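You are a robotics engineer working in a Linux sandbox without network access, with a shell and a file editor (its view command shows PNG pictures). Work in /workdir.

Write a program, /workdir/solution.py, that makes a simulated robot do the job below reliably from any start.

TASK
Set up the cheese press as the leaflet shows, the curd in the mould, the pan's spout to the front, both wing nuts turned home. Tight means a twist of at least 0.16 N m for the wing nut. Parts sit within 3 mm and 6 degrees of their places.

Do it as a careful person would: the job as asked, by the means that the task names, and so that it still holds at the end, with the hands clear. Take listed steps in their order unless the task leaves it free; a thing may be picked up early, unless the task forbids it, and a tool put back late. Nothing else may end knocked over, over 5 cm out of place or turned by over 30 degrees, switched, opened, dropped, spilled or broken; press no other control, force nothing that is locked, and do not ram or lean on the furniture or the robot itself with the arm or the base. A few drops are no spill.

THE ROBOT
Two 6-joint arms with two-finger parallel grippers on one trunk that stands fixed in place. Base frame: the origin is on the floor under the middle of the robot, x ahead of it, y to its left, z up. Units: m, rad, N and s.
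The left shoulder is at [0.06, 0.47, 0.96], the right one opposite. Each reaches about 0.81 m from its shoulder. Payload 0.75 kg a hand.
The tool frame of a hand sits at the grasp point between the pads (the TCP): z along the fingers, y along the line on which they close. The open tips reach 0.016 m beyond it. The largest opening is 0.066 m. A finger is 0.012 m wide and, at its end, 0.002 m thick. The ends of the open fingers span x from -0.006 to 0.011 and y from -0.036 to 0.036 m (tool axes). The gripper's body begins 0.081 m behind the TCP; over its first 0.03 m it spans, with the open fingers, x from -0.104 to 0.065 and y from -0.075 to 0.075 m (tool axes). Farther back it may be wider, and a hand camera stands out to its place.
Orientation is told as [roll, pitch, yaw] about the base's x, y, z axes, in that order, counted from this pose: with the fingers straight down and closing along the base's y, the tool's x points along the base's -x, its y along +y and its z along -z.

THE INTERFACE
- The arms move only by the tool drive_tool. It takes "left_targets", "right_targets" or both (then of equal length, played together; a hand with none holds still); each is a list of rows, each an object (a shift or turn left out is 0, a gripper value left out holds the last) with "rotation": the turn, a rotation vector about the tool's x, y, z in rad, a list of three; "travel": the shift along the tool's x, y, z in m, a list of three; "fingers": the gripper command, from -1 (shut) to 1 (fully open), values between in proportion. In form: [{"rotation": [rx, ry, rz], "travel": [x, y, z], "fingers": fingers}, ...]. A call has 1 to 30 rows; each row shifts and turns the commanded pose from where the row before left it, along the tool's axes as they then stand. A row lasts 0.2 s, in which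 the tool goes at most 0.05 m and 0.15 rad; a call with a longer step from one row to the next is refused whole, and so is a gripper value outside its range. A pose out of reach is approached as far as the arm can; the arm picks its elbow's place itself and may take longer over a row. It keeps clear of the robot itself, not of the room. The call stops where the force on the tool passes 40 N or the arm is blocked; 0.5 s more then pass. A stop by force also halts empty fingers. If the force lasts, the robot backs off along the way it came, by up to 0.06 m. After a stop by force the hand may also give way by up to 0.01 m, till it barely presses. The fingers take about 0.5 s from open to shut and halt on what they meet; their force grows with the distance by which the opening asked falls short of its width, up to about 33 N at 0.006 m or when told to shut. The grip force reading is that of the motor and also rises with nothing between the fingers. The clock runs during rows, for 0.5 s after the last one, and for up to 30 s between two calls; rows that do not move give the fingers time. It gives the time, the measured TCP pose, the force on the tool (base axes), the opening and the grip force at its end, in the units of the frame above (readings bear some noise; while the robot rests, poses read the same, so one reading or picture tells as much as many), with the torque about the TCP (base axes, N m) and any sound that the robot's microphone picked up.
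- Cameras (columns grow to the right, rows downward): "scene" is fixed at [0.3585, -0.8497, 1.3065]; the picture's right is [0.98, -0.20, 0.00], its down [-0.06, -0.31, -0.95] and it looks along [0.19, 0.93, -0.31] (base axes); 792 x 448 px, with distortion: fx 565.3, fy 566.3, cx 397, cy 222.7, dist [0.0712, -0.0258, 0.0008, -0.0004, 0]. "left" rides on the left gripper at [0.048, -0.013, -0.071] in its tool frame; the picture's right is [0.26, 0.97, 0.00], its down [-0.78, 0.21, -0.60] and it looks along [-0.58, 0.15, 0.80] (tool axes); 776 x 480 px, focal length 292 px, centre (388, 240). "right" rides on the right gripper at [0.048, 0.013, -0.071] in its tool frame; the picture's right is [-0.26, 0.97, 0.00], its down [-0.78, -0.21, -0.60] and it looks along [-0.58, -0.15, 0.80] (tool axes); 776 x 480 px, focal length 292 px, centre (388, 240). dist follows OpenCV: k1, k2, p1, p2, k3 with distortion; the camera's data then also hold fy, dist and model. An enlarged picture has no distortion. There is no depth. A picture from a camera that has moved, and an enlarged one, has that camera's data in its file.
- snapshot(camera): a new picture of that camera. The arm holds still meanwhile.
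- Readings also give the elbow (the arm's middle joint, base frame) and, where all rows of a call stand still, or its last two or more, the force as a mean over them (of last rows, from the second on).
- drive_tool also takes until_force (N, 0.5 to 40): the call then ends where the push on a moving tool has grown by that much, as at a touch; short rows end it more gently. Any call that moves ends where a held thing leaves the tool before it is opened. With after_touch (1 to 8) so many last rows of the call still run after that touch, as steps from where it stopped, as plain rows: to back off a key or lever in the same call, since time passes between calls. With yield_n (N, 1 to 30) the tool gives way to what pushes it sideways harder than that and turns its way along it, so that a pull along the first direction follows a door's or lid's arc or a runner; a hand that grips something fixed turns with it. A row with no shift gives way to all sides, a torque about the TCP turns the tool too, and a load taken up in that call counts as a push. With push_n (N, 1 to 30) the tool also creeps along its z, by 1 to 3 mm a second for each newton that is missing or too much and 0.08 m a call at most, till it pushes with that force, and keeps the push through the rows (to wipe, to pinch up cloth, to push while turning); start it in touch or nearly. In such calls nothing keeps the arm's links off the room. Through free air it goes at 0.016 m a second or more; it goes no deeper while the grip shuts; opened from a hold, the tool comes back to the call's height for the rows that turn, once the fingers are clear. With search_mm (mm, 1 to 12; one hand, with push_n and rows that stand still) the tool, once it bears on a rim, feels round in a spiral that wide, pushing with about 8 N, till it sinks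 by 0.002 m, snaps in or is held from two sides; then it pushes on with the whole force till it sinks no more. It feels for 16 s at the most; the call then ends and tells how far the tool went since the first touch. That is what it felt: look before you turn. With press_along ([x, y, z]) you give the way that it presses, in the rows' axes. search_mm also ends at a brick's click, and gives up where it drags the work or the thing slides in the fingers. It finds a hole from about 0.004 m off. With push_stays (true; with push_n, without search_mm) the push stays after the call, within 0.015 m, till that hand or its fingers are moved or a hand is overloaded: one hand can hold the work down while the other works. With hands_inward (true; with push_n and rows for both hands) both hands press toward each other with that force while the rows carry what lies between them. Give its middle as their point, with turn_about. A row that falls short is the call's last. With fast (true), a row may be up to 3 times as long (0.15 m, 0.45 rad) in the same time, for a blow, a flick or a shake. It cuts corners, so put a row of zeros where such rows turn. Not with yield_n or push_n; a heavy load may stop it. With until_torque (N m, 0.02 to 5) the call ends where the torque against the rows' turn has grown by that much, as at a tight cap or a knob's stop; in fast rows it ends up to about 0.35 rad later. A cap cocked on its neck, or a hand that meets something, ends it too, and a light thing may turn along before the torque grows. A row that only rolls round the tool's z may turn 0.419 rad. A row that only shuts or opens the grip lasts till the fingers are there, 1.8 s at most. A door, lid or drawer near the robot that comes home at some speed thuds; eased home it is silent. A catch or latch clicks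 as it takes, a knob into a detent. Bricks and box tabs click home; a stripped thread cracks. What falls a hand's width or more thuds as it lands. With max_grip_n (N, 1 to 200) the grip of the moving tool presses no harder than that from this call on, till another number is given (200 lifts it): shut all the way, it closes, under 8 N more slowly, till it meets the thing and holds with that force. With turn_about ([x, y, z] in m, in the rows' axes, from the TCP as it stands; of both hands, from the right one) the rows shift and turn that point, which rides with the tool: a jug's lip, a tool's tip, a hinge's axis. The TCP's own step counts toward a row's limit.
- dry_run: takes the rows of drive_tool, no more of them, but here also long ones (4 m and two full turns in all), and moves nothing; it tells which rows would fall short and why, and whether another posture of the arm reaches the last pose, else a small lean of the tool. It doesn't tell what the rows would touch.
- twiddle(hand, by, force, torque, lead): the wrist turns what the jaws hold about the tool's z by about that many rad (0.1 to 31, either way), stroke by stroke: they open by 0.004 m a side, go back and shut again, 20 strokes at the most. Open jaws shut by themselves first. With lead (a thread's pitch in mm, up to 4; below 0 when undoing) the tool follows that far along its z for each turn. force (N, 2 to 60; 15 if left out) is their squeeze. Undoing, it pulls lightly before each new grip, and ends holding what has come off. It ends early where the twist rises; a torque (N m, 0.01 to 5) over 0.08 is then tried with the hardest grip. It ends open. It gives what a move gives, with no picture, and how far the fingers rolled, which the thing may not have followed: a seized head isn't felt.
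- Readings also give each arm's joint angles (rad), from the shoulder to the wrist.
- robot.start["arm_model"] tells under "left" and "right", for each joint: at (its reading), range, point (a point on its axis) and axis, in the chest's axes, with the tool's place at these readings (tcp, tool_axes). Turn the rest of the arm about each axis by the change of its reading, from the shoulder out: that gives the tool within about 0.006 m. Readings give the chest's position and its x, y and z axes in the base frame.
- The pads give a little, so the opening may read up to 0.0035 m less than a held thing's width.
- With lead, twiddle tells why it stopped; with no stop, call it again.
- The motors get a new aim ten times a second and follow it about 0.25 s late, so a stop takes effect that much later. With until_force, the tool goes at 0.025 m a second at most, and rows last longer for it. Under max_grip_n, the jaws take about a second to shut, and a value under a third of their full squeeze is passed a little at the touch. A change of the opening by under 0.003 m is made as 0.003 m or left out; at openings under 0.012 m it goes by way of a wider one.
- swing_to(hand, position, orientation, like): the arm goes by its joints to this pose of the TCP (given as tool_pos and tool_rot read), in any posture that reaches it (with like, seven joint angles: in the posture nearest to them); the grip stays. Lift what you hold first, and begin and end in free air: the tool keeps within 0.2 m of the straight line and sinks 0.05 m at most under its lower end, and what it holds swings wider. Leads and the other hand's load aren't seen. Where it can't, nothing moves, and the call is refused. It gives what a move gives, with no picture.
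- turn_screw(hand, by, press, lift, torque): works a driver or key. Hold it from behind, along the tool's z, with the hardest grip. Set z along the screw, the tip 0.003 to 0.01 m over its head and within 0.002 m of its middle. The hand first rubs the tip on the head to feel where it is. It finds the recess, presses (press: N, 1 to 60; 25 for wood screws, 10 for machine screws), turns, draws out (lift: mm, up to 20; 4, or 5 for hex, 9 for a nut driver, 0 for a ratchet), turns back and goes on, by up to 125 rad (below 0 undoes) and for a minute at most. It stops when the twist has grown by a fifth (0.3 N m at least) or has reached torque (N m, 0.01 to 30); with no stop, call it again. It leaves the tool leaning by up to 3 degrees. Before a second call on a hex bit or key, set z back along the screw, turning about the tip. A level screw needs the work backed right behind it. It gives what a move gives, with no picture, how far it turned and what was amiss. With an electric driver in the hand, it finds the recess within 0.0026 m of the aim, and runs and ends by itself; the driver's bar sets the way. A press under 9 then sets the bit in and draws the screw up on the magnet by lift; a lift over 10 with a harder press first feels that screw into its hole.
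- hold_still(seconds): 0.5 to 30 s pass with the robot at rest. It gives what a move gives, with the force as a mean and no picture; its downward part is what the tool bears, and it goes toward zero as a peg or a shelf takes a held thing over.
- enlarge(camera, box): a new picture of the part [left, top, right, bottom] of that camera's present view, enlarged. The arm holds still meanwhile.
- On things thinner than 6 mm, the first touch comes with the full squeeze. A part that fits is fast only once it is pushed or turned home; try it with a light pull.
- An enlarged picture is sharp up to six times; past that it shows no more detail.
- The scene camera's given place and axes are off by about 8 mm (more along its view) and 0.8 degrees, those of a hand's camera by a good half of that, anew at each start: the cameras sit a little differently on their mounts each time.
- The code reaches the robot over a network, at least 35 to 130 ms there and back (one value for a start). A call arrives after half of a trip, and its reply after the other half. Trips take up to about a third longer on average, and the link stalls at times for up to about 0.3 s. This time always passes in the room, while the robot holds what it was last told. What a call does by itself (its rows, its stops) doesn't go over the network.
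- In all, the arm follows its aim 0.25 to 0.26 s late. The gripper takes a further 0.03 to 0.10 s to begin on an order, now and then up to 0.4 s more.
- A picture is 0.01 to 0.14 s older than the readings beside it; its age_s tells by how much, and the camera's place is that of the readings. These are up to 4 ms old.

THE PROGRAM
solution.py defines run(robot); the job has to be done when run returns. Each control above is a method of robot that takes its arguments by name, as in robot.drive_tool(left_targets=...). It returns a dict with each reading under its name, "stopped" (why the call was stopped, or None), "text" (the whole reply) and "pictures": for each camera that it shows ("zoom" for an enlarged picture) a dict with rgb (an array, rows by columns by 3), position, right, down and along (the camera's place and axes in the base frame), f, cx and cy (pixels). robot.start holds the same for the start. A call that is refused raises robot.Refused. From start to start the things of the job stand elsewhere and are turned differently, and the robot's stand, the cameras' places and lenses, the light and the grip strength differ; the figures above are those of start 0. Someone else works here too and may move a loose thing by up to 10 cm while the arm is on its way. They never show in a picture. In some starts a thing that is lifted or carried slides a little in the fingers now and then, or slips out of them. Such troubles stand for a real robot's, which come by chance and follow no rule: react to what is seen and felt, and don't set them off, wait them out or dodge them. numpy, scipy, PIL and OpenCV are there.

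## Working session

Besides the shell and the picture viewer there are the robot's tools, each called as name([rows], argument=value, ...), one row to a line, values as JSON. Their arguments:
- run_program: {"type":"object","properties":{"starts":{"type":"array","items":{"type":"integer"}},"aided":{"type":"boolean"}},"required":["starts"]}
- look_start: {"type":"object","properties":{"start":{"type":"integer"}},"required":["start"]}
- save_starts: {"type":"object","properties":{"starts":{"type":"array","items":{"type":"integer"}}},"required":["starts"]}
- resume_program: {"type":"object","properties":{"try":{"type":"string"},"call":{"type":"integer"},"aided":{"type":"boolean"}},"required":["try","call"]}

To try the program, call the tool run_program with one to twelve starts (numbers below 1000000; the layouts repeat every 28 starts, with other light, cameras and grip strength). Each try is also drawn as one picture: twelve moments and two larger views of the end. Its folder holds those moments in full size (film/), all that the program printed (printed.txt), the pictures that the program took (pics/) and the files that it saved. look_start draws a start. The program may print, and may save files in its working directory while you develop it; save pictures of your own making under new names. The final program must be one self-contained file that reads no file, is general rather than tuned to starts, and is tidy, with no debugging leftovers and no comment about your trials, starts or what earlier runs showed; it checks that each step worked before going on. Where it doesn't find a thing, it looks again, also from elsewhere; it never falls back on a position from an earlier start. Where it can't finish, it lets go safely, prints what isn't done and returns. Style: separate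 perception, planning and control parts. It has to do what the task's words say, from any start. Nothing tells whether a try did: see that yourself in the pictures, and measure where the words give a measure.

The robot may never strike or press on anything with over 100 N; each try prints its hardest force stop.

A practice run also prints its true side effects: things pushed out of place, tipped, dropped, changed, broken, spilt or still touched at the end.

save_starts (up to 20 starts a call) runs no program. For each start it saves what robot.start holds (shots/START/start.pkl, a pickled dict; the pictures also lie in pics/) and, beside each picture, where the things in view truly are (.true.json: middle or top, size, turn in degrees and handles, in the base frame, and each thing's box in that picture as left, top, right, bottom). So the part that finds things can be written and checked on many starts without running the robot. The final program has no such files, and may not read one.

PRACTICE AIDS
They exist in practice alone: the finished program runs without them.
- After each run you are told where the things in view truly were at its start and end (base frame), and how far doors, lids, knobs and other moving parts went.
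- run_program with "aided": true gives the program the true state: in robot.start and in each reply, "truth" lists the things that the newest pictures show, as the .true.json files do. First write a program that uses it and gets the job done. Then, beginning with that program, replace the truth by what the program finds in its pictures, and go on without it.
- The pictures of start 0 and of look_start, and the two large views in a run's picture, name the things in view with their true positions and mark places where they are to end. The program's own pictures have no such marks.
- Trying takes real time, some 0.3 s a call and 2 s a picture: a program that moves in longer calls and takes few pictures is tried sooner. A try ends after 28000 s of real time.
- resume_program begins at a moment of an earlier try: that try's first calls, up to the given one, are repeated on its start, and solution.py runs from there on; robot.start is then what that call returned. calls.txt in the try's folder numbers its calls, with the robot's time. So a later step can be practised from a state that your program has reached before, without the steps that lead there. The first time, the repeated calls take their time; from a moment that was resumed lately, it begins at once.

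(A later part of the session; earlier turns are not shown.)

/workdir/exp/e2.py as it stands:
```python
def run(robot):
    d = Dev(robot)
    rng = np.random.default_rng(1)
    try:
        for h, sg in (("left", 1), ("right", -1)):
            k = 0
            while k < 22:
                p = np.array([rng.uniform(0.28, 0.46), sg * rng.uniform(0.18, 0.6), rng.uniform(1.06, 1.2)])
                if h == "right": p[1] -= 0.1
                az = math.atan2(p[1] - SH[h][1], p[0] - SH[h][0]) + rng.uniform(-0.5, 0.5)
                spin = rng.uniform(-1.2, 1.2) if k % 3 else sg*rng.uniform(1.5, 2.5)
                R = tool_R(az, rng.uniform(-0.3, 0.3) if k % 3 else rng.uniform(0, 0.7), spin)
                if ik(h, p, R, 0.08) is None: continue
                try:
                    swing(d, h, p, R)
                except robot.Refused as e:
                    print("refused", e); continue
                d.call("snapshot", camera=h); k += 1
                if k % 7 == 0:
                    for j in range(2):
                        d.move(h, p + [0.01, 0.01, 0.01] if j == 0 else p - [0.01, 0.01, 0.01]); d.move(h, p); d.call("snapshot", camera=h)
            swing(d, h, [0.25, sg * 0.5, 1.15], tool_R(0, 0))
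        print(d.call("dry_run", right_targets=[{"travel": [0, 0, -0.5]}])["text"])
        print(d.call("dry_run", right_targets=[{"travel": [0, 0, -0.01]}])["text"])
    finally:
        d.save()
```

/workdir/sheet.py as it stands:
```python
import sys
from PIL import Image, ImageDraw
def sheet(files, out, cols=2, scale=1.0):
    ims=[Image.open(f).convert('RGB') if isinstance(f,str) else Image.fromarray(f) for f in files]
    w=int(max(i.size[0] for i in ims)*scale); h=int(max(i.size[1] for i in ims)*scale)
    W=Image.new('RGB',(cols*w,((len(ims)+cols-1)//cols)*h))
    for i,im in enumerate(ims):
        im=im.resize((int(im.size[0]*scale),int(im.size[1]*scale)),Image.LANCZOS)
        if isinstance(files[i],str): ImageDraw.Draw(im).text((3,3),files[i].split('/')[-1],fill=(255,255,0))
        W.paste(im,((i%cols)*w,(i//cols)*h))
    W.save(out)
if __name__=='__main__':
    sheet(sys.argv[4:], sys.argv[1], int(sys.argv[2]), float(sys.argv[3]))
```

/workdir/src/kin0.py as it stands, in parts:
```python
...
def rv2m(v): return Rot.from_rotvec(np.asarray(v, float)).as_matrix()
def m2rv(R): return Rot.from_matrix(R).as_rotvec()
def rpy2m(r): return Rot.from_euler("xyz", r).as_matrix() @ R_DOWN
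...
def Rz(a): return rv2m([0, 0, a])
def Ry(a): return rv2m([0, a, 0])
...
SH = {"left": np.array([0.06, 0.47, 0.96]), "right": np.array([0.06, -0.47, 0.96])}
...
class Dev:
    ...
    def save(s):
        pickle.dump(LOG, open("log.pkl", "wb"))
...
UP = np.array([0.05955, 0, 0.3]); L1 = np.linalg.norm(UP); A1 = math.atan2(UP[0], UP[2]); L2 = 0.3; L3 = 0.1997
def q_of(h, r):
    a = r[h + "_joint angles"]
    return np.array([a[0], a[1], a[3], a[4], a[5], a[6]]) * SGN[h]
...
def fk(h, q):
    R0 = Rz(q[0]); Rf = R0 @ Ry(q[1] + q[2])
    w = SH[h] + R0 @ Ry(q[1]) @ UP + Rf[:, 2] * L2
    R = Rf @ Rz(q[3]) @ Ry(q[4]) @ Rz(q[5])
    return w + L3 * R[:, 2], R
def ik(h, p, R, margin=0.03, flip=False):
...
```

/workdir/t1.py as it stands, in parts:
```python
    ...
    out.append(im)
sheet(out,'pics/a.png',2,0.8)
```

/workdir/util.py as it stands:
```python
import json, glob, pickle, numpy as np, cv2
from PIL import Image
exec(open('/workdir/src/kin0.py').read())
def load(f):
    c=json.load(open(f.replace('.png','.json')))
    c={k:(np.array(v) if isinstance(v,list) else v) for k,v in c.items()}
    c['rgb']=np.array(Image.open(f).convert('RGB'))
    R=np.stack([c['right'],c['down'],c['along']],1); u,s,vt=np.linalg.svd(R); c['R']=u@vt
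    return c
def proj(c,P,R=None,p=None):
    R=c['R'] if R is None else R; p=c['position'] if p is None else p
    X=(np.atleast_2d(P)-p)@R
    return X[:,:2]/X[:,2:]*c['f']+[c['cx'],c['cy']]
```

run_program(starts=[3,7], aided=true)

```text
start 3: the program ran to its end; ended at 120 s after 128 calls; force stops 0; side effects: none; picture: runs/006_start3/film.png
truly, at the start (base frame, m): press base middle [0.506, -0.035, 1.032], turned -91.0 degrees; drip pan middle [0.508, 0.4, 0.934], turned -90.0 degrees; draining grid middle [0.534, 0.178, 0.942], turned 104.0 degrees; cheese mould middle [0.385, 0.215, 0.962], turned -90.0 degrees; wrapped curd middle [0.375, 0.33, 0.952], turned -90.0 degrees; follower disc middle [0.393, 0.516, 0.929], turned 6.0 degrees; pusher block middle [0.352, -0.485, 0.957], turned -97.0 degrees; pressure bar middle [0.563, -0.424, 0.935], turned 92.0 degrees; press spring middle [0.577, -0.228, 0.945], turned 80.0 degrees; spring washer middle [0.465, -0.354, 0.935], turned -91.0 degrees; press spring middle [0.428, -0.474, 0.945], turned 46.0 degrees; spring washer middle [0.464, -0.419, 0.935], turned -91.0 degrees; wing nut middle [0.411, -0.218, 0.934], turned 146.0 degrees; wing nut middle [0.391, -0.375, 0.934], turned 53.0 degrees; dairy board middle [0.46, 0.315, 0.92], turned -90.0 degrees; press parts board middle [0.465, -0.334, 0.928], turned -91.0 degrees
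truly, at the end (base frame, m): press base middle [0.506, -0.035, 1.032], turned -91.0 degrees; drip pan middle [0.508, 0.4, 0.934], turned -90.0 degrees; draining grid middle [0.534, 0.178, 0.942], turned 104.0 degrees; cheese mould middle [0.385, 0.215, 0.962], turned -90.0 degrees; wrapped curd middle [0.375, 0.33, 0.952], turned -90.0 degrees; follower disc middle [0.393, 0.516, 0.929], turned 6.0 degrees; pusher block middle [0.352, -0.485, 0.957], turned -97.0 degrees; pressure bar middle [0.563, -0.424, 0.935], turned 92.0 degrees; press spring middle [0.577, -0.228, 0.945], turned 80.0 degrees; spring washer middle [0.465, -0.354, 0.935], turned -91.0 degrees; press spring middle [0.428, -0.474, 0.945], turned 46.0 degrees; spring washer middle [0.464, -0.419, 0.935], turned -91.0 degrees; wing nut middle [0.411, -0.218, 0.934], turned 146.0 degrees; wing nut middle [0.391, -0.375, 0.934], turned 53.0 degrees; press parts board middle [0.465, -0.334, 0.928], turned -91.0 degrees; dairy board middle [0.46, 0.315, 0.92], turned -90.0 degrees
truly, parts that move: jar cabinet right drawer slides from 0 (shut) to 424 (open) mm: 0 at the start, 0 to 0 on the way, 0 at the end; baking cabinet right drawer slides from 0 (shut) to 424 (open) mm: 0 at the start, 0 to 0 on the way, 0 at the end
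 0.1 -8.1] deg [-0.26  1.44 -0.12] F [7.5, 0.1, 4.6] w 0.0659 0.1 None []
81  right t 80.3 err mm [ 1.7  0.3 -5.9] deg [-0.26  1.44 -0.12] F [7.6, 0.2, 3.7] w 0.0659 0.1 None []
82  right t 81.1 err mm [-2.7 -0.2 -6.5] deg [-0.08  0.96 -0.01] F [-6.3, 0.0, -5.5] w 0.0659 0.2 None []
84  right swing t 2.7 err mm [ 1.1 -0.8 -6.4] deg [-0.    1.01  0.1 ] None
86  right swing t 1.9 err mm [ 2.1  0.4 -5.7] deg [0.52 1.36 0.04] None
88  right swing t 2.2 err mm [ 1.2  0.1 -3.4] deg [-0.14  0.8  -0.57] None
90  right swing t 3.0 err mm [ 0.8  0.5 -5.7] deg [0.07 0.76 0.56] None
92  right swing t 1.7 err mm [ 3.1 -1.5 -5.9] deg [1.15 1.1  0.09] None
94  right swing t 2.1 err mm [ 1.5 -1.  -3.1] deg [-0.39  0.81 -0.6 ] None
96  right swing t 1.7 err mm [-1.8  1.5 -4.7] deg [0.42 0.68 0.54] None
98  right t 97.2 err mm [-2.4 -1.4 -4.9] deg [0.07 0.85 0.22] F [-6.7, 0.0, -5.7] w 0.0659 0.0 None []
99  right t 98.0 err mm [ 2.   0.7 -3.8] deg [0.3  1.02 0.11] F [7.8, 0.0, 4.1] w 0.0659 0.1 None []
101  right t 98.8 err mm [ 2.4  2.2 -3. ] deg [0.3  1.02 0.11] F [7.0, 0.0, 3.2] w 0.0659 0.1 None []
102  right t 99.6 err mm [-2.4 -1.1 -4.3] deg [0.07 0.85 0.28] F [-5.2, 0.5, -3.8] w 0.0659 0.1 None []
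104  right swing t 1.4 err mm [ 0.9 -0.3 -3.1] deg [-0.84  0.77  0.05] None
106  right swing t 2.8 err mm [ 0.9  0.7 -6.2] deg [0.22 0.72 0.04] None
108  right swing t 2.4 err mm [ 1.3  0.2 -3.1] deg [0.03 1.1  0.28] None
110  right swing t 1.4 err mm [-2.3  0.5 -5.6] deg [ 0.17  1.   -0.14] None
112  right swing t 1.7 err mm [ 1.7 -0.4 -3.8] deg [ 0.03  1.11 -0.41] None
114  right swing t 2.6 err mm [-0.8 -1.2 -6.3] deg [-0.23  1.2   0.14] None
116  right swing t 1.3 err mm [ 3.5  2.1 -3.6] deg [-0.11  0.51  0.1 ] None
118  right t 114.1 err mm [-1.2 -0.7 -4.7] deg [-0.42  0.55  0.16] F [-6.1, -3.0, -6.7] w 0.0659 0.0 None []
119  right t 114.9 err mm [ 2.   2.7 -3.9] deg [-0.27  0.97  0.17] F [7.6, 1.2, 4.2] w 0.0659 0.0 None []
121  right t 115.7 err mm [ 1.2  2.  -2.8] deg [-0.2   0.88  0.17] F [6.2, 2.3, 4.1] w 0.0659 0.1 None []
122  right t 116.5 err mm [-1.7 -2.  -4.6] deg [-0.37  0.74  0.11] F [-5.7, -1.5, -4.6] w 0.0659 0.0 None []
124  right swing t 1.6 err mm [-3.5  0.7 -7. ] deg [-0.01  1.66 -0.33] None
126  right swing t 1.9 err mm [ 2.7 -1.  -1.8] deg [0.11 0.4  0.46] None
right hand would fall short: row 1 (row 1: joint 5 at its end (1 is at the shoulder); short by 0.412 m and 0.0 rad; no clear posture reaches the last pose from here)
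every row is in reach

start 7: the program ran to its end; ended at 118 s after 128 calls; force stops 0; side effects: none; picture: runs/006_start7/film.png
truly, at the start (base frame, m): press base middle [0.441, -0.012, 1.032], turned -6.0 degrees; drip pan middle [0.509, 0.42, 0.934], turned -88.0 degrees; draining grid middle [0.591, 0.206, 0.942], turned -139.0 degrees; cheese mould middle [0.404, 0.254, 0.962], turned 10.0 degrees; wrapped curd middle [0.378, 0.346, 0.952], turned -88.0 degrees; follower disc middle [0.315, 0.443, 0.937], turned -53.0 degrees; pusher block middle [0.33, -0.301, 0.957], turned 152.0 degrees; pressure bar middle [0.549, -0.325, 0.935], turned -87.0 degrees; press spring middle [0.318, -0.388, 0.935], turned -135.0 degrees; spring washer middle [0.465, -0.349, 0.935], turned -87.0 degrees; press spring middle [0.459, -0.173, 0.945], turned -163.0 degrees; spring washer middle [0.468, -0.414, 0.935], turned -87.0 degrees; wing nut middle [0.378, -0.313, 0.937], turned -87.0 degrees; wing nut middle [0.404, -0.489, 0.934], turned 21.0 degrees; press parts board middle [0.464, -0.329, 0.928], turned -87.0 degrees; dairy board middle [0.464, 0.333, 0.92], turned -88.0 degrees
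truly, at the end (base frame, m): press base middle [0.441, -0.012, 1.032], turned -6.0 degrees; drip pan middle [0.509, 0.42, 0.934], turned -88.0 degrees; draining grid middle [0.591, 0.206, 0.942], turned -139.0 degrees; cheese mould middle [0.404, 0.254, 0.962], turned 10.0 degrees; wrapped curd middle [0.378, 0.346, 0.952], turned -88.0 degrees; follower disc middle [0.315, 0.443, 0.937], turned -53.0 degrees; pusher block middle [0.33, -0.301, 0.957], turned 152.0 degrees; pressure bar middle [0.549, -0.325, 0.935], turned -87.0 degrees; press spring middle [0.318, -0.388, 0.935], turned -135.0 degrees; spring washer middle [0.465, -0.349, 0.935], turned -87.0 degrees; press spring middle [0.459, -0.173, 0.945], turned -163.0 degrees; spring washer middle [0.468, -0.414, 0.935], turned -87.0 degrees; wing nut middle [0.378, -0.313, 0.937], turned -87.0 degrees; wing nut middle [0.404, -0.489, 0.934], turned 21.0 degrees; press parts board middle [0.464, -0.329, 0.928], turned -87.0 degrees; dairy board middle [0.464, 0.333, 0.92], turned -88.0 degrees
1.3 -7.7] deg [-0.04  1.34  0.17] F [9.3, 0.1, 3.7] w 0.066 0.1 None []
81  right t 79.2 err mm [ 2.7 -0.4 -7.1] deg [-0.04  1.34  0.17] F [8.8, 0.0, 3.6] w 0.066 0.0 None []
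82  right t 79.9 err mm [-1.4 -0.4 -6.1] deg [0.23 0.77 0.27] F [-7.5, 0.7, -4.3] w 0.066 0.0 None []
84  right swing t 2.7 err mm [ 0.7 -1.  -6.4] deg [-0.    0.88  0.27] None
86  right swing t 1.8 err mm [ 2.3  0.4 -6.3] deg [0.7  1.39 0.04] None
88  right swing t 2.2 err mm [ 1.   0.4 -3.5] deg [-0.28  0.61 -0.4 ] None
90  right swing t 3.0 err mm [ 0.1  0.8 -5.3] deg [0.2  0.74 0.15] None
92  right swing t 1.6 err mm [ 2.8 -1.1 -6.5] deg [0.89 0.79 0.08] None
94  right swing t 2.2 err mm [ 1.6 -0.9 -3.3] deg [-0.36  0.55 -0.48] None
96  right swing t 1.6 err mm [-2.3  1.1 -4.5] deg [0.19 0.43 0.2 ] None
98  right t 95.8 err mm [-1.9 -1.3 -4.9] deg [-0.13  0.83  0.08] F [-5.5, 0.3, -5.3] w 0.066 0.0 None []
99  right t 96.6 err mm [ 2.1  2.  -5.2] deg [0.11 1.16 0.01] F [7.6, 0.2, 4.5] w 0.066 0.0 None []
101  right t 97.4 err mm [ 1.7  1.4 -3.9] deg [0.18 1.08 0.01] F [7.1, 0.3, 4.5] w 0.066 0.0 None []
102  right t 98.2 err mm [-2.6 -0.7 -5.6] deg [-0.17  0.8   0.1 ] F [-6.4, 0.2, -4.8] w 0.066 0.3 None []
104  right swing t 1.4 err mm [ 1.1 -1.  -3.6] deg [-0.64  1.06  0.19] None
106  right swing t 2.7 err mm [ 0.4  0.6 -5.8] deg [ 0.3   0.89 -0.24] None
108  right swing t 2.4 err mm [ 1.8  0.3 -4.3] deg [-0.1   1.13  0.  ] None
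110  right swing t 1.4 err mm [-1.8  0.9 -5.4] deg [ 0.01  0.93 -0.01] None
112  right swing t 1.6 err mm [ 2.  -0.4 -3.7] deg [-0.15  0.96 -0.13] None
114  right swing t 2.6 err mm [-2.7 -1.9 -6.5] deg [-0.34  1.16  0.15] None
116  right swing t 1.3 err mm [ 3.5  1.7 -4.1] deg [ 0.02  0.54 -0.1 ] None
118  right t 112.4 err mm [-1.6 -1.4 -5.4] deg [-0.2   0.8   0.07] F [-6.4, -1.2, -5.4] w 0.066 0.1 None []
119  right t 113.1 err mm [ 2.3  1.8 -4.2] deg [-0.01  1.18 -0.03] F [7.8, 1.5, 4.7] w 0.066 0.1 None []
121  right t 114.0 err mm [ 2.1  2.2 -3.6] deg [ 0.06  1.1  -0.03] F [7.2, 2.0, 4.5] w 0.066 0.1 None []
122  right t 114.7 err mm [-1.3 -0.7 -5.8] deg [-0.17  0.76  0.07] F [-6.4, -1.7, -4.7] w 0.066 0.1 None []
124  right swing t 1.6 err mm [-3.7  0.6 -6.2] deg [-0.09  1.56  0.08] None
126  right swing t 1.9 err mm [ 3.  -1.1 -1.6] deg [-0.    0.29  0.11] None
right hand would fall short: row 1 (row 1: joint 5 at its end (1 is at the shoulder); short by 0.412 m and 0.0 rad; no clear posture reaches the last pose from here)
every row is in reach
```

```bash
cd /workdir; ls runs; d=$(ls -d runs/* | tail -1); echo $d; tail -22 $d/printed.txt | cut -c1-400; python3 -c "
import pickle,glob
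for d in sorted(glob.glob('runs/*'))[-2:]:
    L=pickle.load(open(d+'/log.pkl','rb')); print(sum(e['real'] for e in L))
"
```

```text
003_start3
004_start8
005_start3
006_start3
006_start7
runs/006_start7
92  right swing t 1.6 err mm [ 2.8 -1.1 -6.5] deg [0.89 0.79 0.08] None
94  right swing t 2.2 err mm [ 1.6 -0.9 -3.3] deg [-0.36  0.55 -0.48] None
96  right swing t 1.6 err mm [-2.3  1.1 -4.5] deg [0.19 0.43 0.2 ] None
98  right t 95.8 err mm [-1.9 -1.3 -4.9] deg [-0.13  0.83  0.08] F [-5.5, 0.3, -5.3] w 0.066 0.0 None []
99  right t 96.6 err mm [ 2.1  2.  -5.2] deg [0.11 1.16 0.01] F [7.6, 0.2, 4.5] w 0.066 0.0 None []
101  right t 97.4 err mm [ 1.7  1.4 -3.9] deg [0.18 1.08 0.01] F [7.1, 0.3, 4.5] w 0.066 0.0 None []
102  right t 98.2 err mm [-2.6 -0.7 -5.6] deg [-0.17  0.8   0.1 ] F [-6.4, 0.2, -4.8] w 0.066 0.3 None []
104  right swing t 1.4 err mm [ 1.1 -1.  -3.6] deg [-0.64  1.06  0.19] None
106  right swing t 2.7 err mm [ 0.4  0.6 -5.8] deg [ 0.3   0.89 -0.24] None
108  right swing t 2.4 err mm [ 1.8  0.3 -4.3] deg [-0.1   1.13  0.  ] None
110  right swing t 1.4 err mm [-1.8  0.9 -5.4] deg [ 0.01  0.93 -0.01] None
112  right swing t 1.6 err mm [ 2.  -0.4 -3.7] deg [-0.15  0.96 -0.13] None
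114  right swing t 2.6 err mm [-2.7 -1.9 -6.5] deg [-0.34  1.16  0.15] None
116  right swing t 1.3 err mm [ 3.5  1.7 -4.1] deg [ 0.02  0.54 -0.1 ] None
118  right t 112.4 err mm [-1.6 -1.4 -5.4] deg [-0.2   0.8   0.07] F [-6.4, -1.2, -5.4] w 0.066 0.1 None []
119  right t 113.1 err mm [ 2.3  1.8 -4.2] deg [-0.01  1.18 -0.03] F [7.8, 1.5, 4.7] w 0.066 0.1 None []
121  right t 114.0 err mm [ 2.1  2.2 -3.6] deg [ 0.06  1.1  -0.03] F [7.2, 2.0, 4.5] w 0.066 0.1 None []
122  right t 114.7 err mm [-1.3 -0.7 -5.8] deg [-0.17  0.76  0.07] F [-6.4, -1.7, -4.7] w 0.066 0.1 None []
124  right swing t 1.6 err mm [-3.7  0.6 -6.2] deg [-0.09  1.56  0.08] None
126  right swing t 1.9 err mm [ 3.  -1.1 -1.6] deg [-0.    0.29  0.11] None
right hand would fall short: row 1 (row 1: joint 5 at its end (1 is at the shoulder); short by 0.412 m and 0.0 rad; no clear posture reaches the last pose from here)
every row is in reach
188.9978907108307
181.49205875396729
```

```bash
cd /workdir; cat > t2.py <<'EOF'
from util import *
from sheet import sheet
out=[]
for run in ['006_start3','006_start7']:
  for h in ['left','right']:
    fs=sorted(glob.glob(f'runs/{run}/pics/*_{h}.png'))
    A=np.array([np.array(Image.open(f).convert('RGB')) for f in fs])
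    m=np.percentile(A.max(3),85,axis=0)
    out.append(np.repeat(np.uint8(m)[...,None],3,2))
    np.save(f'pics/fm_{run}_{h}.npy',m)
sheet(out,'pics/a.png',2,1)
EOF
python3 t2.py
```

```text
(no output)
```

View /workdir/pics/a.png

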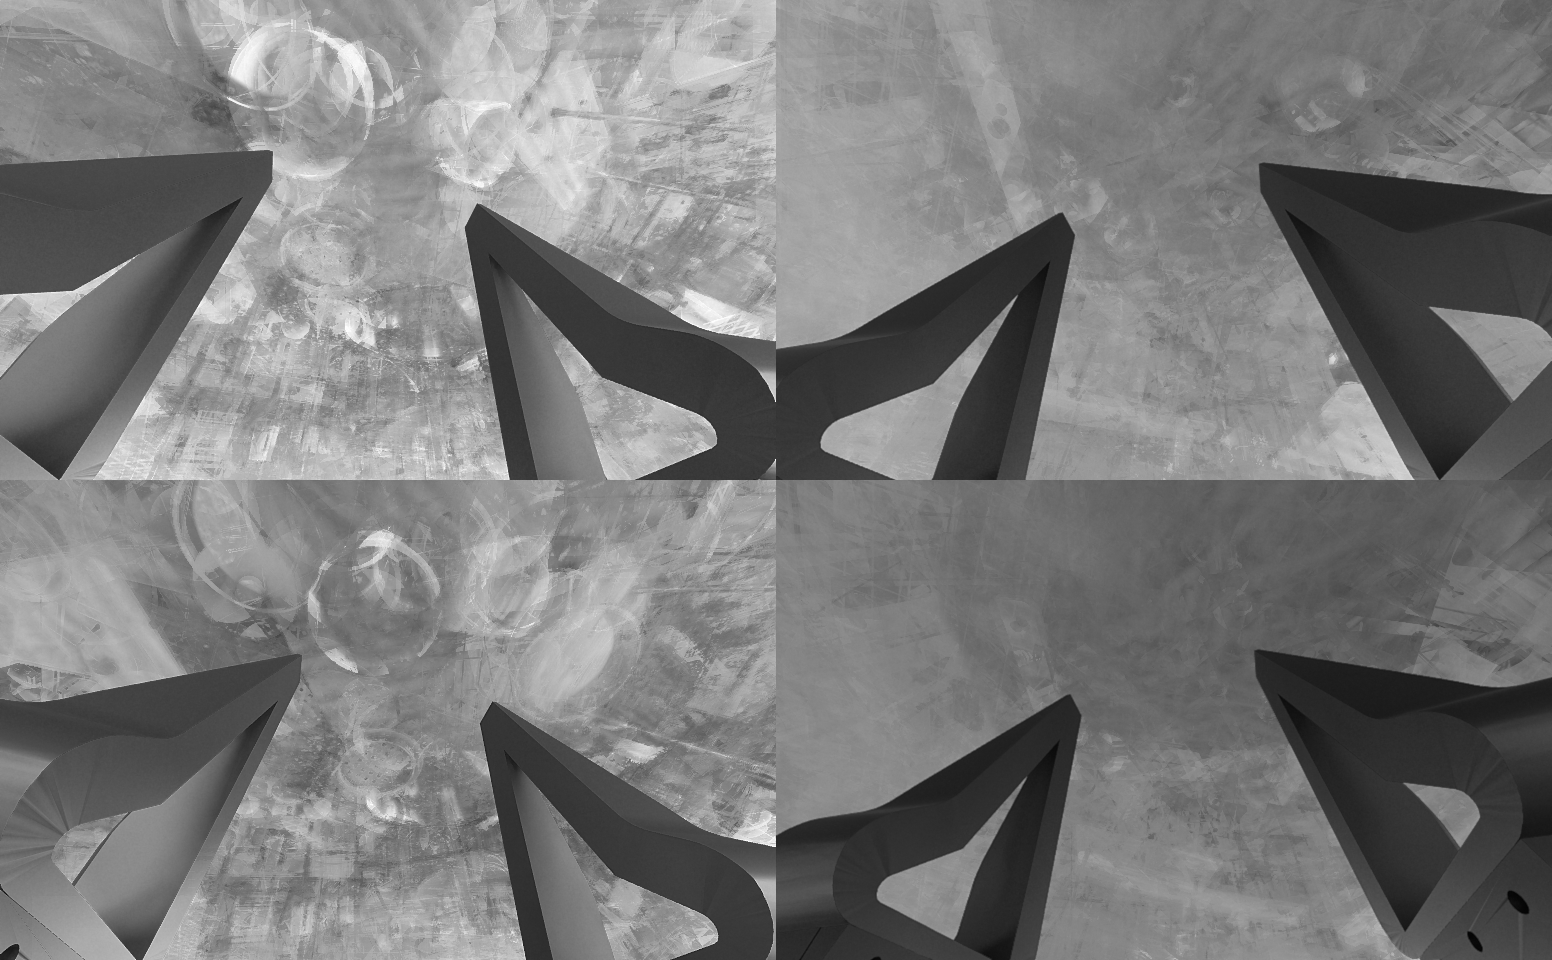

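```bash
cd /workdir; cat > ba.py <<'EOF'
from util import *
import sys, time
ZC=0.915
def back(c,uv,R=None,p=None,z=ZC):
    R=c['R'] if R is None else R; p=c['position'] if p is None else p
    d=np.c_[(uv-[c['cx'],c['cy']])/c['f'],np.ones(len(uv))]@R.T
    return p+d*((z-p[2])/d[:,2])[:,None]
X0,Y0,RES=0.25,-0.8,0.001
def ortho(c,img,R=None,p=None,z=ZC,flags=cv2.INTER_LINEAR):
    R=c['R'] if R is None else R; p=c['position'] if p is None else p
    K=np.array([[c['f'],0,c['cx']-0.5],[0,c['f'],c['cy']-0.5],[0,0,1]])
    H=K@R.T@np.array([[RES,0,X0-p[0]],[0,RES,Y0-p[1]],[0,0,z-p[2]]])
    return cv2.warpPerspective(img,H,(700,1700),flags=flags|cv2.WARP_INVERSE_MAP)
sift=cv2.SIFT_create(contrastThreshold=0.02)
def feats(c,fm):
    g=cv2.cvtColor(c['rgb'],cv2.COLOR_RGB2GRAY)
    v,u=np.mgrid[:g.shape[0],:g.shape[1]]
    d=np.stack([(u-c['cx'])/c['f'],(v-c['cy'])/c['f'],u*0+1],-1)@c['R'].T
    t=(ZC-c['position'][2])/d[...,2]
    ok=(t>0)&(t<0.55)&(-d[...,2]/np.linalg.norm(d,axis=2)>0.35)&~fm
    b=cv2.GaussianBlur(c['rgb'],(0,0),3).astype(float)
    ok&=(b[...,0]<b[...,2]*1.15+3)
    o=ortho(c,g); m=cv2.erode(ortho(c,np.uint8(ok)*255),np.ones((7,7)))
    yy,xx=np.mgrid[:1700,:700]; m[((np.stack([X0+xx*RES,Y0+yy*RES,xx*0+ZC],-1)-c['position'])@c['R'][:,2])<0]=0
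    kp=sift.detect(o,np.uint8(m>250))
    seen=set(); kk=[]
    for k in kp:
        if k.pt in seen: continue
        seen.add(k.pt); k.angle=0; k.size=max(k.size,4); kk.append(k)
    if len(kk)<5: return np.zeros((0,2)),np.zeros((0,2)),np.zeros((0,128),np.float32)
    kp,de=sift.compute(o,kk)
    xy=(np.array([k.pt for k in kp])-0.25)*RES+[X0,Y0]
    return xy,proj(c,np.c_[xy,np.full(len(xy),ZC)]),de
def match(a,b):
    if len(a[0])<10 or len(b[0])<10: return None
    D=(a[2]**2).sum(1)[:,None]+(b[2]**2).sum(1)[None]-2*a[2]@b[2].T
    G=((a[0][:,None]-b[0][None])**2).sum(2)
    D[G>0.06**2]=1e9
    i=np.arange(len(D)); j=D.argmin(1); d1=D[i,j].copy(); D[i,j]=1e9; d2=D.min(1)
    k=(d1<0.6*d2)&(d1<250**2)
    if k.sum()<12: return None
    i,j=i[k],j[k]
    H,m=cv2.findHomography(a[0][i]*1000,b[0][j]*1000,cv2.RANSAC,1.2)
    if H is None or m.sum()<12: return None
    m=m.ravel()>0
    return i[m],j[m]
def solve(C,M):
    n=len(C); Rs=[c['R'].copy() for c in C]; ps=[c['position'].copy() for c in C]
    for it in range(12):
        A=np.zeros((6*n,6*n)); g=np.zeros(6*n); E=[]
        for (i,j,ui,uj) in M:
            def f(x):
                P=back(C[i],ui,rv2m(x[:3])@Rs[i],ps[i]+x[3:6]); Q=back(C[j],uj,rv2m(x[6:9])@Rs[j],ps[j]+x[9:])
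                a=proj(C[j],P,rv2m(x[6:9])@Rs[j],ps[j]+x[9:])-uj; b=proj(C[i],Q,rv2m(x[:3])@Rs[i],ps[i]+x[3:6])-ui
                return np.r_[a,b]
            r=f(np.zeros(12)); J=np.stack([(f(np.eye(12)[k]*1e-6)-r).ravel()/1e-6 for k in range(12)],1)
            e=np.linalg.norm(r,axis=1); s=max(0.7,20*0.5**it); w=np.repeat(1/(1+(e/s)**2),2); E.append(e)
            ix=np.r_[6*i:6*i+6,6*j:6*j+6]; A[np.ix_(ix,ix)]+=J.T@(J*w[:,None]); g[ix]+=J.T@(w*r.ravel())
        for i in range(n):
            w=np.r_[[1/0.05**2]*3,[1/0.01**2]*3]; r=np.r_[m2rv(Rs[i]@C[i]['R'].T),ps[i]-C[i]['position']]
            A[6*i:6*i+6,6*i:6*i+6]+=np.diag(w); g[6*i:6*i+6]+=w*r
        x=-np.linalg.solve(A,g).reshape(n,6)
        for i in range(n): Rs[i]=rv2m(x[i,:3])@Rs[i]; ps[i]=ps[i]+x[i,3:]
    print('median px',np.median(np.concatenate(E)))
    return Rs,ps,np.linalg.inv(A)
if __name__=='__main__':
    run=sys.argv[1]
    L=pickle.load(open(f'runs/{run}/log.pkl','rb'))
    C=[]
    for h in ['left','right']:
        fs=sorted(glob.glob(f'runs/{run}/pics/*_{h}.png'))[1:]
        idx=[k for k,e in enumerate(L) if e['name']=='snapshot' and e['kw']['camera']==h]
        A=np.array([np.array(Image.open(f).convert('RGB')) for f in fs]); m=np.percentile(A.max(3),85,axis=0)
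        fm=cv2.dilate(np.uint8(m<85),np.ones((9,9)))>0
        fm[:140]=False
        for f,k in zip(fs,idx):
            c=load(f); c['h']=h; c['e']=L[k-1]; c['file']=f; c['F']=feats(c,fm); C.append(c)
    M=[]; cnt=np.zeros(len(C),int)
    for i in range(len(C)):
        for j in range(i):
            m=match(C[i]['F'],C[j]['F'])
            if m is None: continue
            k=np.random.permutation(len(m[0]))[:100]
            M.append((i,j,C[i]['F'][1][m[0][k]],C[j]['F'][1][m[1][k]])); cnt[i]+=len(k); cnt[j]+=len(k)
    Rs,ps,cov=solve(C,M)
    for i,c in enumerate(C):
        c['Rt'],c['pt'],c['cnt']=Rs[i],ps[i],cnt[i]
        print(c['h'],len(c['F'][0]),cnt[i],np.degrees(m2rv(Rs[i]@c['R'].T)).round(2),((ps[i]-c['position'])*1e3).round(1),q_of(c['h'],c['e']).round(2))
    pickle.dump([{k:v for k,v in c.items() if k not in('rgb','F')} for c in C],open(f'runs/{run}/ba.pkl','wb'))
EOF
time python3 ba.py 006_start3; python3 ba.py 006_start7 > /dev/null
```

```text
median px 0.22019375869178326
left 2361 1938 [-1.72 -1.15  4.49] [ 6.5  0.4 -2. ] [ 0.24 -0.24  1.81  0.15  1.35  1.26]
left 1771 2682 [-0.8   0.24  4.35] [ 3.6 -1.1 -2.1] [-0.3   0.12  1.18 -0.01  1.83  1.09]
left 1810 1051 [-0.85 -0.19  4.52] [ 3.6  3.7 -0.7] [ 0.14 -0.19  1.66  0.    1.75 -0.83]
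left 930 1917 [-2.8   2.33  3.53] [ 0.8 -1.6 -0.2] [-0.46 -0.52  1.87 -0.24  1.17  2.37]
left 2159 1959 [-2.38  0.16  4.21] [ 4.6  2.9 -0.1] [ 0.07 -0.04  1.41 -0.07  1.51 -0.56]
left 1972 2838 [-1.79  1.05  4.2 ] [ 3.   0.3 -0.7] [-0.7   0.    1.31  0.08  1.6  -0.03]
left 874 1801 [-2.82  1.42  3.78] [ 1.9 -0.9 -0.1] [ 0.04 -0.7   2.07 -0.41  1.36  2.91]
left 850 1784 [-2.85  1.42  3.76] [ 1.8 -1.   0.1] [ 0.05 -0.7   2.07 -0.41  1.35  2.92]
left 849 1797 [-2.83  1.41  3.8 ] [ 1.8 -0.9 -0.2] [ 0.04 -0.71  2.08 -0.41  1.34  2.92]
left 2041 2953 [-1.4  0.8  4.2] [ 4.   0.8 -0.7] [-0.51  0.03  1.16  0.    1.82  0.02]
left 1936 1633 [-1.84 -0.71  4.24] [ 3.1  4.  -0.2] [ 0.16 -0.4   1.67  0.06  1.72 -1.05]
left 941 1844 [-1.87  1.    4.11] [-0.4 -1.3 -2. ] [-0.86 -0.13  1.37  0.14  1.62  1.96]
left 1456 2524 [0.05 0.23 4.19] [ 2.1 -0.5 -2.3] [-0.81  0.3   0.88 -0.03  2.1   0.59]
left 1566 1410 [-1.07 -0.06  4.3 ] [ 2.2  3.7 -0.1] [-0.08 -0.24  1.46 -0.01  1.95 -1.29]
left 1371 1927 [-2.94  1.77  3.78] [ 1.5 -1.  -0.3] [-0.1  -0.2   1.66 -0.4   1.19  2.89]
left 2066 2665 [-0.66  0.37  4.4 ] [ 3.5  1.1 -1.3] [-0.57  0.22  1.11  0.02  1.86 -0.08]
left 1939 2661 [-0.61  0.32  4.4 ] [ 3.5  1.  -1. ] [-0.57  0.25  1.1   0.02  1.87 -0.07]
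left 1928 2667 [-0.64  0.35  4.42] [ 3.6  1.1 -1.4] [-0.57  0.22  1.12  0.02  1.85 -0.08]
left 2351 2457 [-0.73  0.13  4.45] [ 5.   1.9 -1.4] [-0.1  -0.34  1.75 -0.    1.78  0.15]
left 1206 2392 [-1.3  -0.02  4.24] [ 2.8 -2.  -1.7] [-0.06  0.04  1.16 -0.02  1.82  2.2 ]
left 1248 2002 [-1.38  0.99  4.37] [ 4.1  1.  -0.6] [-0.41  0.21  1.2  -0.07  1.6  -0.13]
left 1558 2412 [-0.57  0.49  4.39] [ 3.1 -0.3 -1.2] [-0.6   0.26  1.07 -0.    1.85  0.47]
left 1799 2367 [-1.82 -0.38  4.28] [ 4.7 -1.1 -1.7] [ 0.22 -0.2   1.48 -0.04  1.62  2.1 ]
left 1761 2431 [-0.93  0.9   4.48] [ 3.4  0.8 -0.6] [-0.7  -0.17  1.63 -0.01  1.63 -0.25]
left 2135 1996 [-2.07 -0.39  4.15] [ 5.6  2.3 -0.7] [ 0.05  0.03  1.2   0.07  1.69 -0.05]
left 2244 1957 [-2.01 -0.39  4.17] [ 5.5  2.4 -0.8] [ 0.05  0.06  1.18  0.07  1.7  -0.04]
left 2292 1977 [-2.08 -0.43  4.16] [ 5.2  2.4 -0.7] [ 0.05  0.03  1.19  0.08  1.69 -0.05]
left 907 2397 [-1.09  0.12  4.62] [ 3.1 -1.8 -1.7] [-0.22 -0.06  1.64  0.    1.5   1.72]
right 650 1544 [ 0.71 -0.29  0.27] [-3.4 -0.8 -2.1] [-0.44 -0.12  1.58  0.03  1.59 -2.31]
right 417 224 [1.13 0.49 0.33] [-3.6 -2.  -2.1] [ 0.02  0.04  1.41  0.05  1.58 -1.28]
right 423 914 [1.31 0.53 0.49] [-3.4  0.6 -1.8] [ 0.01 -0.5   1.97  0.11  1.43 -0.71]
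right 446 1179 [ 0.7   0.47 -0.19] [-3.9 -1.3 -2.8] [-0.19 -0.42  1.9  -0.2   1.06 -1.56]
right 50 0 [0. 0. 0.] [0. 0. 0.] [-0.73  0.06  1.16  0.01  2.01  0.47]
right 238 550 [ 2.06 -0.15 -0.  ] [-3.2  2.  -0.2] [-0.08 -0.13  1.73  0.    1.68  1.13]
right 349 489 [0.94 0.21 0.08] [-2.6 -1.9 -2.5] [-0.04 -0.13  1.66  0.09  1.45 -1.97]
right 391 472 [ 0.88 -0.    0.1 ] [-3.2 -1.8 -2. ] [-0.04 -0.12  1.65  0.09  1.45 -1.97]
right 394 489 [0.93 0.07 0.14] [-3.1 -1.4 -2.1] [-0.04 -0.14  1.67  0.09  1.44 -1.98]
right 716 1355 [1.96 0.6  0.93] [-3.  -2.3  0.4] [0.19 0.24 0.87 0.01 1.97 0.62]
right 260 743 [ 1.77 -0.07  0.1 ] [-4.2  1.2 -0.7] [-0.42 -0.12  1.72 -0.    1.58 -0.25]
right 638 1728 [0.73 0.47 0.23] [-1.3 -1.1 -2.3] [ 0.43 -0.56  1.88 -0.07  1.41 -2.12]
right 382 1221 [ 1.74 -0.57  0.61] [-4.3  0.8  0.6] [-0.32  0.3   0.91  0.03  2.09  0.88]
right 234 780 [ 1.33 -0.51  0.54] [-4.   2.7 -0.4] [-0.75 -0.13  1.49  0.02  1.75 -0.21]
right 377 1030 [0.61 0.39 0.08] [-1.9 -0.3 -2.4] [ 0.39 -0.73  2.    0.08  1.22 -1.79]
right 432 1135 [1.84 0.63 0.15] [-4.1 -0.  -1.7] [-0.06 -0.22  1.78 -0.04  1.81 -0.74]
right 436 1092 [1.85 0.59 0.16] [-4.2 -0.1 -1.8] [-0.06 -0.2   1.76 -0.04  1.82 -0.73]
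right 454 1154 [1.83 0.64 0.16] [-4.3 -0.  -1.6] [-0.07 -0.22  1.78 -0.04  1.82 -0.74]
right 376 901 [1.42 1.26 0.32] [-3.6  0.1 -1. ] [ 0.46 -0.5   1.99  0.    1.4  -0.16]
right 622 1344 [ 0.78 -0.49  0.74] [-3.  -2.  -1.9] [-0.35  0.28  0.89  0.    1.97 -2.78]
right 559 1515 [1.75 0.94 0.28] [-3.8 -0.5 -1.5] [ 0.17 -0.27  1.83 -0.01  1.74 -0.67]
right 496 1355 [1.65 0.09 0.25] [-4.6 -0.4 -1.8] [-0.33  0.01  1.52  0.02  1.87 -1.05]
right 321 773 [1.08 0.2  0.45] [-2.  -0.5 -2.4] [ 0.05 -0.3   1.68  0.    1.77 -2.2 ]
right 596 918 [1.9  1.39 0.23] [-2.5 -2.4  0.3] [ 0.44  0.22  1.26 -0.04  1.77  0.15]
right 507 1317 [1.9  1.04 0.2 ] [-3.9 -0.9 -1.4] [ 0.18 -0.2   1.67 -0.08  1.92 -0.52]
right 508 1358 [1.88 1.07 0.22] [-3.8 -0.9 -1.1] [ 0.18 -0.2   1.67 -0.08  1.93 -0.52]
right 494 1274 [1.9  1.03 0.23] [-3.8 -1.1 -1.6] [ 0.17 -0.22  1.69 -0.09  1.92 -0.53]
right 567 1215 [1.16 0.38 0.06] [-4.3 -2.  -2.5] [-0.17  0.08  1.44 -0.03  1.59 -1.56]
real	2m47.308s
user	3m49.358s
sys	0m15.386s
```

```bash
cd /workdir; cat > t3.py <<'EOF'
from util import *
from scipy.optimize import least_squares
def frames(h,q):
    R0=Rz(q[0]); Ru=R0@Ry(q[1]); Rf=R0@Ry(q[1]+q[2]); S=SH[h]
    E=S+Ru@UP; W=E+Rf[:,2]*L2; R4=Rf@Rz(q[3]); R=R4@Ry(q[4])@Rz(q[5])
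    ax=[R0[:,2],R0[:,1],R0[:,1],Rf[:,2],R4[:,1],R[:,2]]; pt=[S,S,E,W,W,W]
    ms=[(1,0.79,S+Ru@[0.02,0,0.2]),(2,0.32,E+Rf[:,2]*0.1),(3,0.41,E+Rf[:,2]*0.25),(4,0.115,W+R[:,2]*0.045),(5,0.70,W+R@[-0.012,0,0.11])]
    tau=np.array([sum(m*np.dot(ax[j],np.cross(c-pt[j],[0,0,-9.81])) for k,m,c in ms if k>=j) for j in range(6)])
    return tau
def ik_any(h,p,R,q0):
    return ik(h,p,R,-1)
for run in ['006_start3','006_start7']:
    C=pickle.load(open(f'runs/{run}/ba.pkl','rb'))
    for h in SH:
        D=[c for c in C if c['h']==h and c['cnt']>400]
        Q=[ik(h,np.array(c['e'][h+'_tool_pos']),rpy2m(c['e'][h+'_tool_rot']),-1) for c in D]
        T=[frames(h,q) for q in Q]
        p0,R0=fk(h,Q[0]); Xp=R0.T@(D[0]['position']-p0); XR=R0.T@D[0]['R']
        for mode in ['off','off+flex','off+flex+gain']:
            def res(x,prior=True):
                out=[]
                for c,q,t in zip(D,Q,T):
                    qq=q+x[:6]
                    if 'flex' in mode: qq=qq+x[16:22]*t
                    if 'gain' in mode: qq=qq+x[22:28]*(q-[0,0,1.5,0,1.6,0])
                    p,R=fk(h,qq)
                    pc=p+R@(Xp+x[6:9]); Rc=R@rv2m(x[9:12])@XR
                    o=np.array([0.4,0,0.915])
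                    pt=o+(c['pt']-o)*(1+x[12])+[x[13],x[14],0]
                    out.append(np.r_[(pc-pt)*1e3,m2rv(Rc@c['Rt'].T)*200])
                out=np.array(out)
                return np.r_[out.ravel(),x*3] if prior else out
            s=least_squares(res,np.zeros(28)); r=res(s.x,False); x=s.x
            print(run,h,mode,'rms mm',r[:,:3].std(0).round(2),'deg',np.degrees(r[:,3:].std(0)/200).round(2))
            print('    off deg',np.degrees(x[:6]).round(2),'cam mm',(x[6:9]*1e3).round(1),'deg',np.degrees(x[9:12]).round(2),'scale',x[12].round(4),(x[13:15]*1e3).round(1),'flex deg/Nm',np.degrees(x[16:22]).round(2),x[22:].round(3) if 'gain' in mode else '')
        print('tau',np.mean(T,0).round(2),np.std(T,0).round(2))
EOF
python3 t3.py
```

```text
006_start3 left off rms mm [0.13 0.15 0.15] deg [0.04 0.04 0.04]
    off deg [-0.16  0.07 -0.13 -1.   -0.16 -2.39] cam mm [-1.6  3.   1.5] deg [ 0.03  0.24 -2.39] scale -0.0007 [-2.5 -3.7] flex deg/Nm [0. 0. 0. 0. 0. 0.] 
006_start3 left off+flex rms mm [0.1  0.14 0.14] deg [0.05 0.04 0.04]
    off deg [-0.15  0.15 -0.29 -1.   -0.19 -2.39] cam mm [-1.6  3.1  1.2] deg [ 0.03  0.25 -2.39] scale -0.0004 [-2.3 -3.8] flex deg/Nm [ 0.   -0.01  0.04 -0.1  -0.07  1.68] 
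006_start3 left off+flex+gain rms mm [0.1  0.14 0.14] deg [0.04 0.04 0.04]
    off deg [-0.15  0.   -0.11 -1.01 -0.19 -2.39] cam mm [-1.6  3.1  1.1] deg [ 0.03  0.25 -2.39] scale -0.0004 [-2.3 -3.8] flex deg/Nm [ 0.    0.02 -0.    0.14 -0.11  1.4 ] [ 0.    -0.003 -0.     0.003 -0.001  0.   ]
tau [0.   4.13 3.75 0.05 0.15 0.01] [0.   1.66 0.15 0.13 0.12 0.02]
006_start3 right off rms mm [0.27 0.31 0.33] deg [0.15 0.08 0.04]
    off deg [-0.86 -0.21  0.19  1.54  0.1  -0.47] cam mm [ 1.4 -0.1  0.7] deg [-0.41  0.4  -0.47] scale 0.0021 [1.9 0.1] flex deg/Nm [0. 0. 0. 0. 0. 0.] 
006_start3 right off+flex rms mm [0.24 0.3  0.3 ] deg [0.14 0.08 0.04]
    off deg [-0.87 -0.32  0.74  1.52  0.06 -0.48] cam mm [ 1.4 -0.2  0.6] deg [-0.43  0.4  -0.48] scale 0.0018 [ 1.6 -0.1] flex deg/Nm [-0.    0.01 -0.12 -0.13 -0.06 -1.42] 
006_start3 right off+flex+gain rms mm [0.25 0.31 0.26] deg [0.14 0.08 0.03]
    off deg [-0.88 -0.72  1.29  1.51  0.08 -0.49] cam mm [ 1.6 -0.1  0.3] deg [-0.42  0.42 -0.48] scale 0.0028 [2.1 0.3] flex deg/Nm [-0.    0.12 -0.3  -0.79 -0.06 -0.76] [-0.001 -0.01   0.003 -0.013 -0.001 -0.   ]
tau [ 0.    3.74  3.7  -0.04  0.04 -0.01] [0.   1.37 0.19 0.07 0.18 0.02]
006_start7 left off rms mm [0.2  0.23 0.58] deg [0.09 0.08 0.09]
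    off deg [-1.04  0.18 -0.03  4.2  -0.97  0.63] cam mm [ 5.2 -2.1 -0. ] deg [ 0.46 -0.17  0.63] scale 0.0025 [3.8 3.2] flex deg/Nm [0. 0. 0. 0. 0. 0.] 
006_start7 left off+flex rms mm [0.2  0.23 0.58] deg [0.09 0.07 0.09]
    off deg [-1.06  0.11 -0.3   4.21 -0.92  0.63] cam mm [ 5.2 -2.2  0.2] deg [ 0.46 -0.18  0.63] scale 0.0024 [3.6 3.2] flex deg/Nm [-0.    0.01  0.07 -0.   -0.06 -1.34] 
006_start7 left off+flex+gain rms mm [0.19 0.23 0.57] deg [0.09 0.06 0.08]
    off deg [-1.05  1.17 -1.63  4.21 -0.85  0.63] cam mm [ 5.1 -2.2  0.7] deg [ 0.45 -0.22  0.63] scale 0.0016 [3.1 3.6] flex deg/Nm [-0.   -0.23  0.44  0.53 -0.13  0.53] [ 0.001  0.024 -0.003  0.005  0.001 -0.001]
tau [0.   4.14 3.75 0.05 0.15 0.01] [0.   1.66 0.15 0.13 0.12 0.02]
006_start7 right off rms mm [1.1  0.62 0.32] deg [0.08 0.13 0.16]
    off deg [0.28 0.04 0.05 0.55 0.04 0.62] cam mm [ 6.1  2.  -5.1] deg [-0.23 -0.01  0.61] scale 0.005 [-4.5  1.6] flex deg/Nm [0. 0. 0. 0. 0. 0.] 
006_start7 right off+flex rms mm [1.02 0.63 0.32] deg [0.08 0.12 0.16]
    off deg [ 0.32  0.37  0.39  0.53 -0.06  0.63] cam mm [ 6.2  2.1 -5.8] deg [-0.22 -0.03  0.63] scale 0.0055 [-3.8  2.1] flex deg/Nm [ 0.   -0.06 -0.09 -0.15 -0.23 -0.91] 
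006_start7 right off+flex+gain rms mm [0.91 0.59 0.45] deg [0.08 0.13 0.15]
    off deg [ 0.37  1.15 -0.44  0.5  -0.13  0.63] cam mm [ 6.1  2.1 -5.2] deg [-0.26  0.07  0.63] scale 0.0021 [-5.2  0.8] flex deg/Nm [-0.   -0.29  0.24 -1.79 -0.71  1.32] [ 0.002  0.018 -0.011 -0.024 -0.009 -0.001]
tau [ 0.    3.86  3.69 -0.03  0.02 -0.  ] [0.   1.26 0.18 0.06 0.16 0.01]
```

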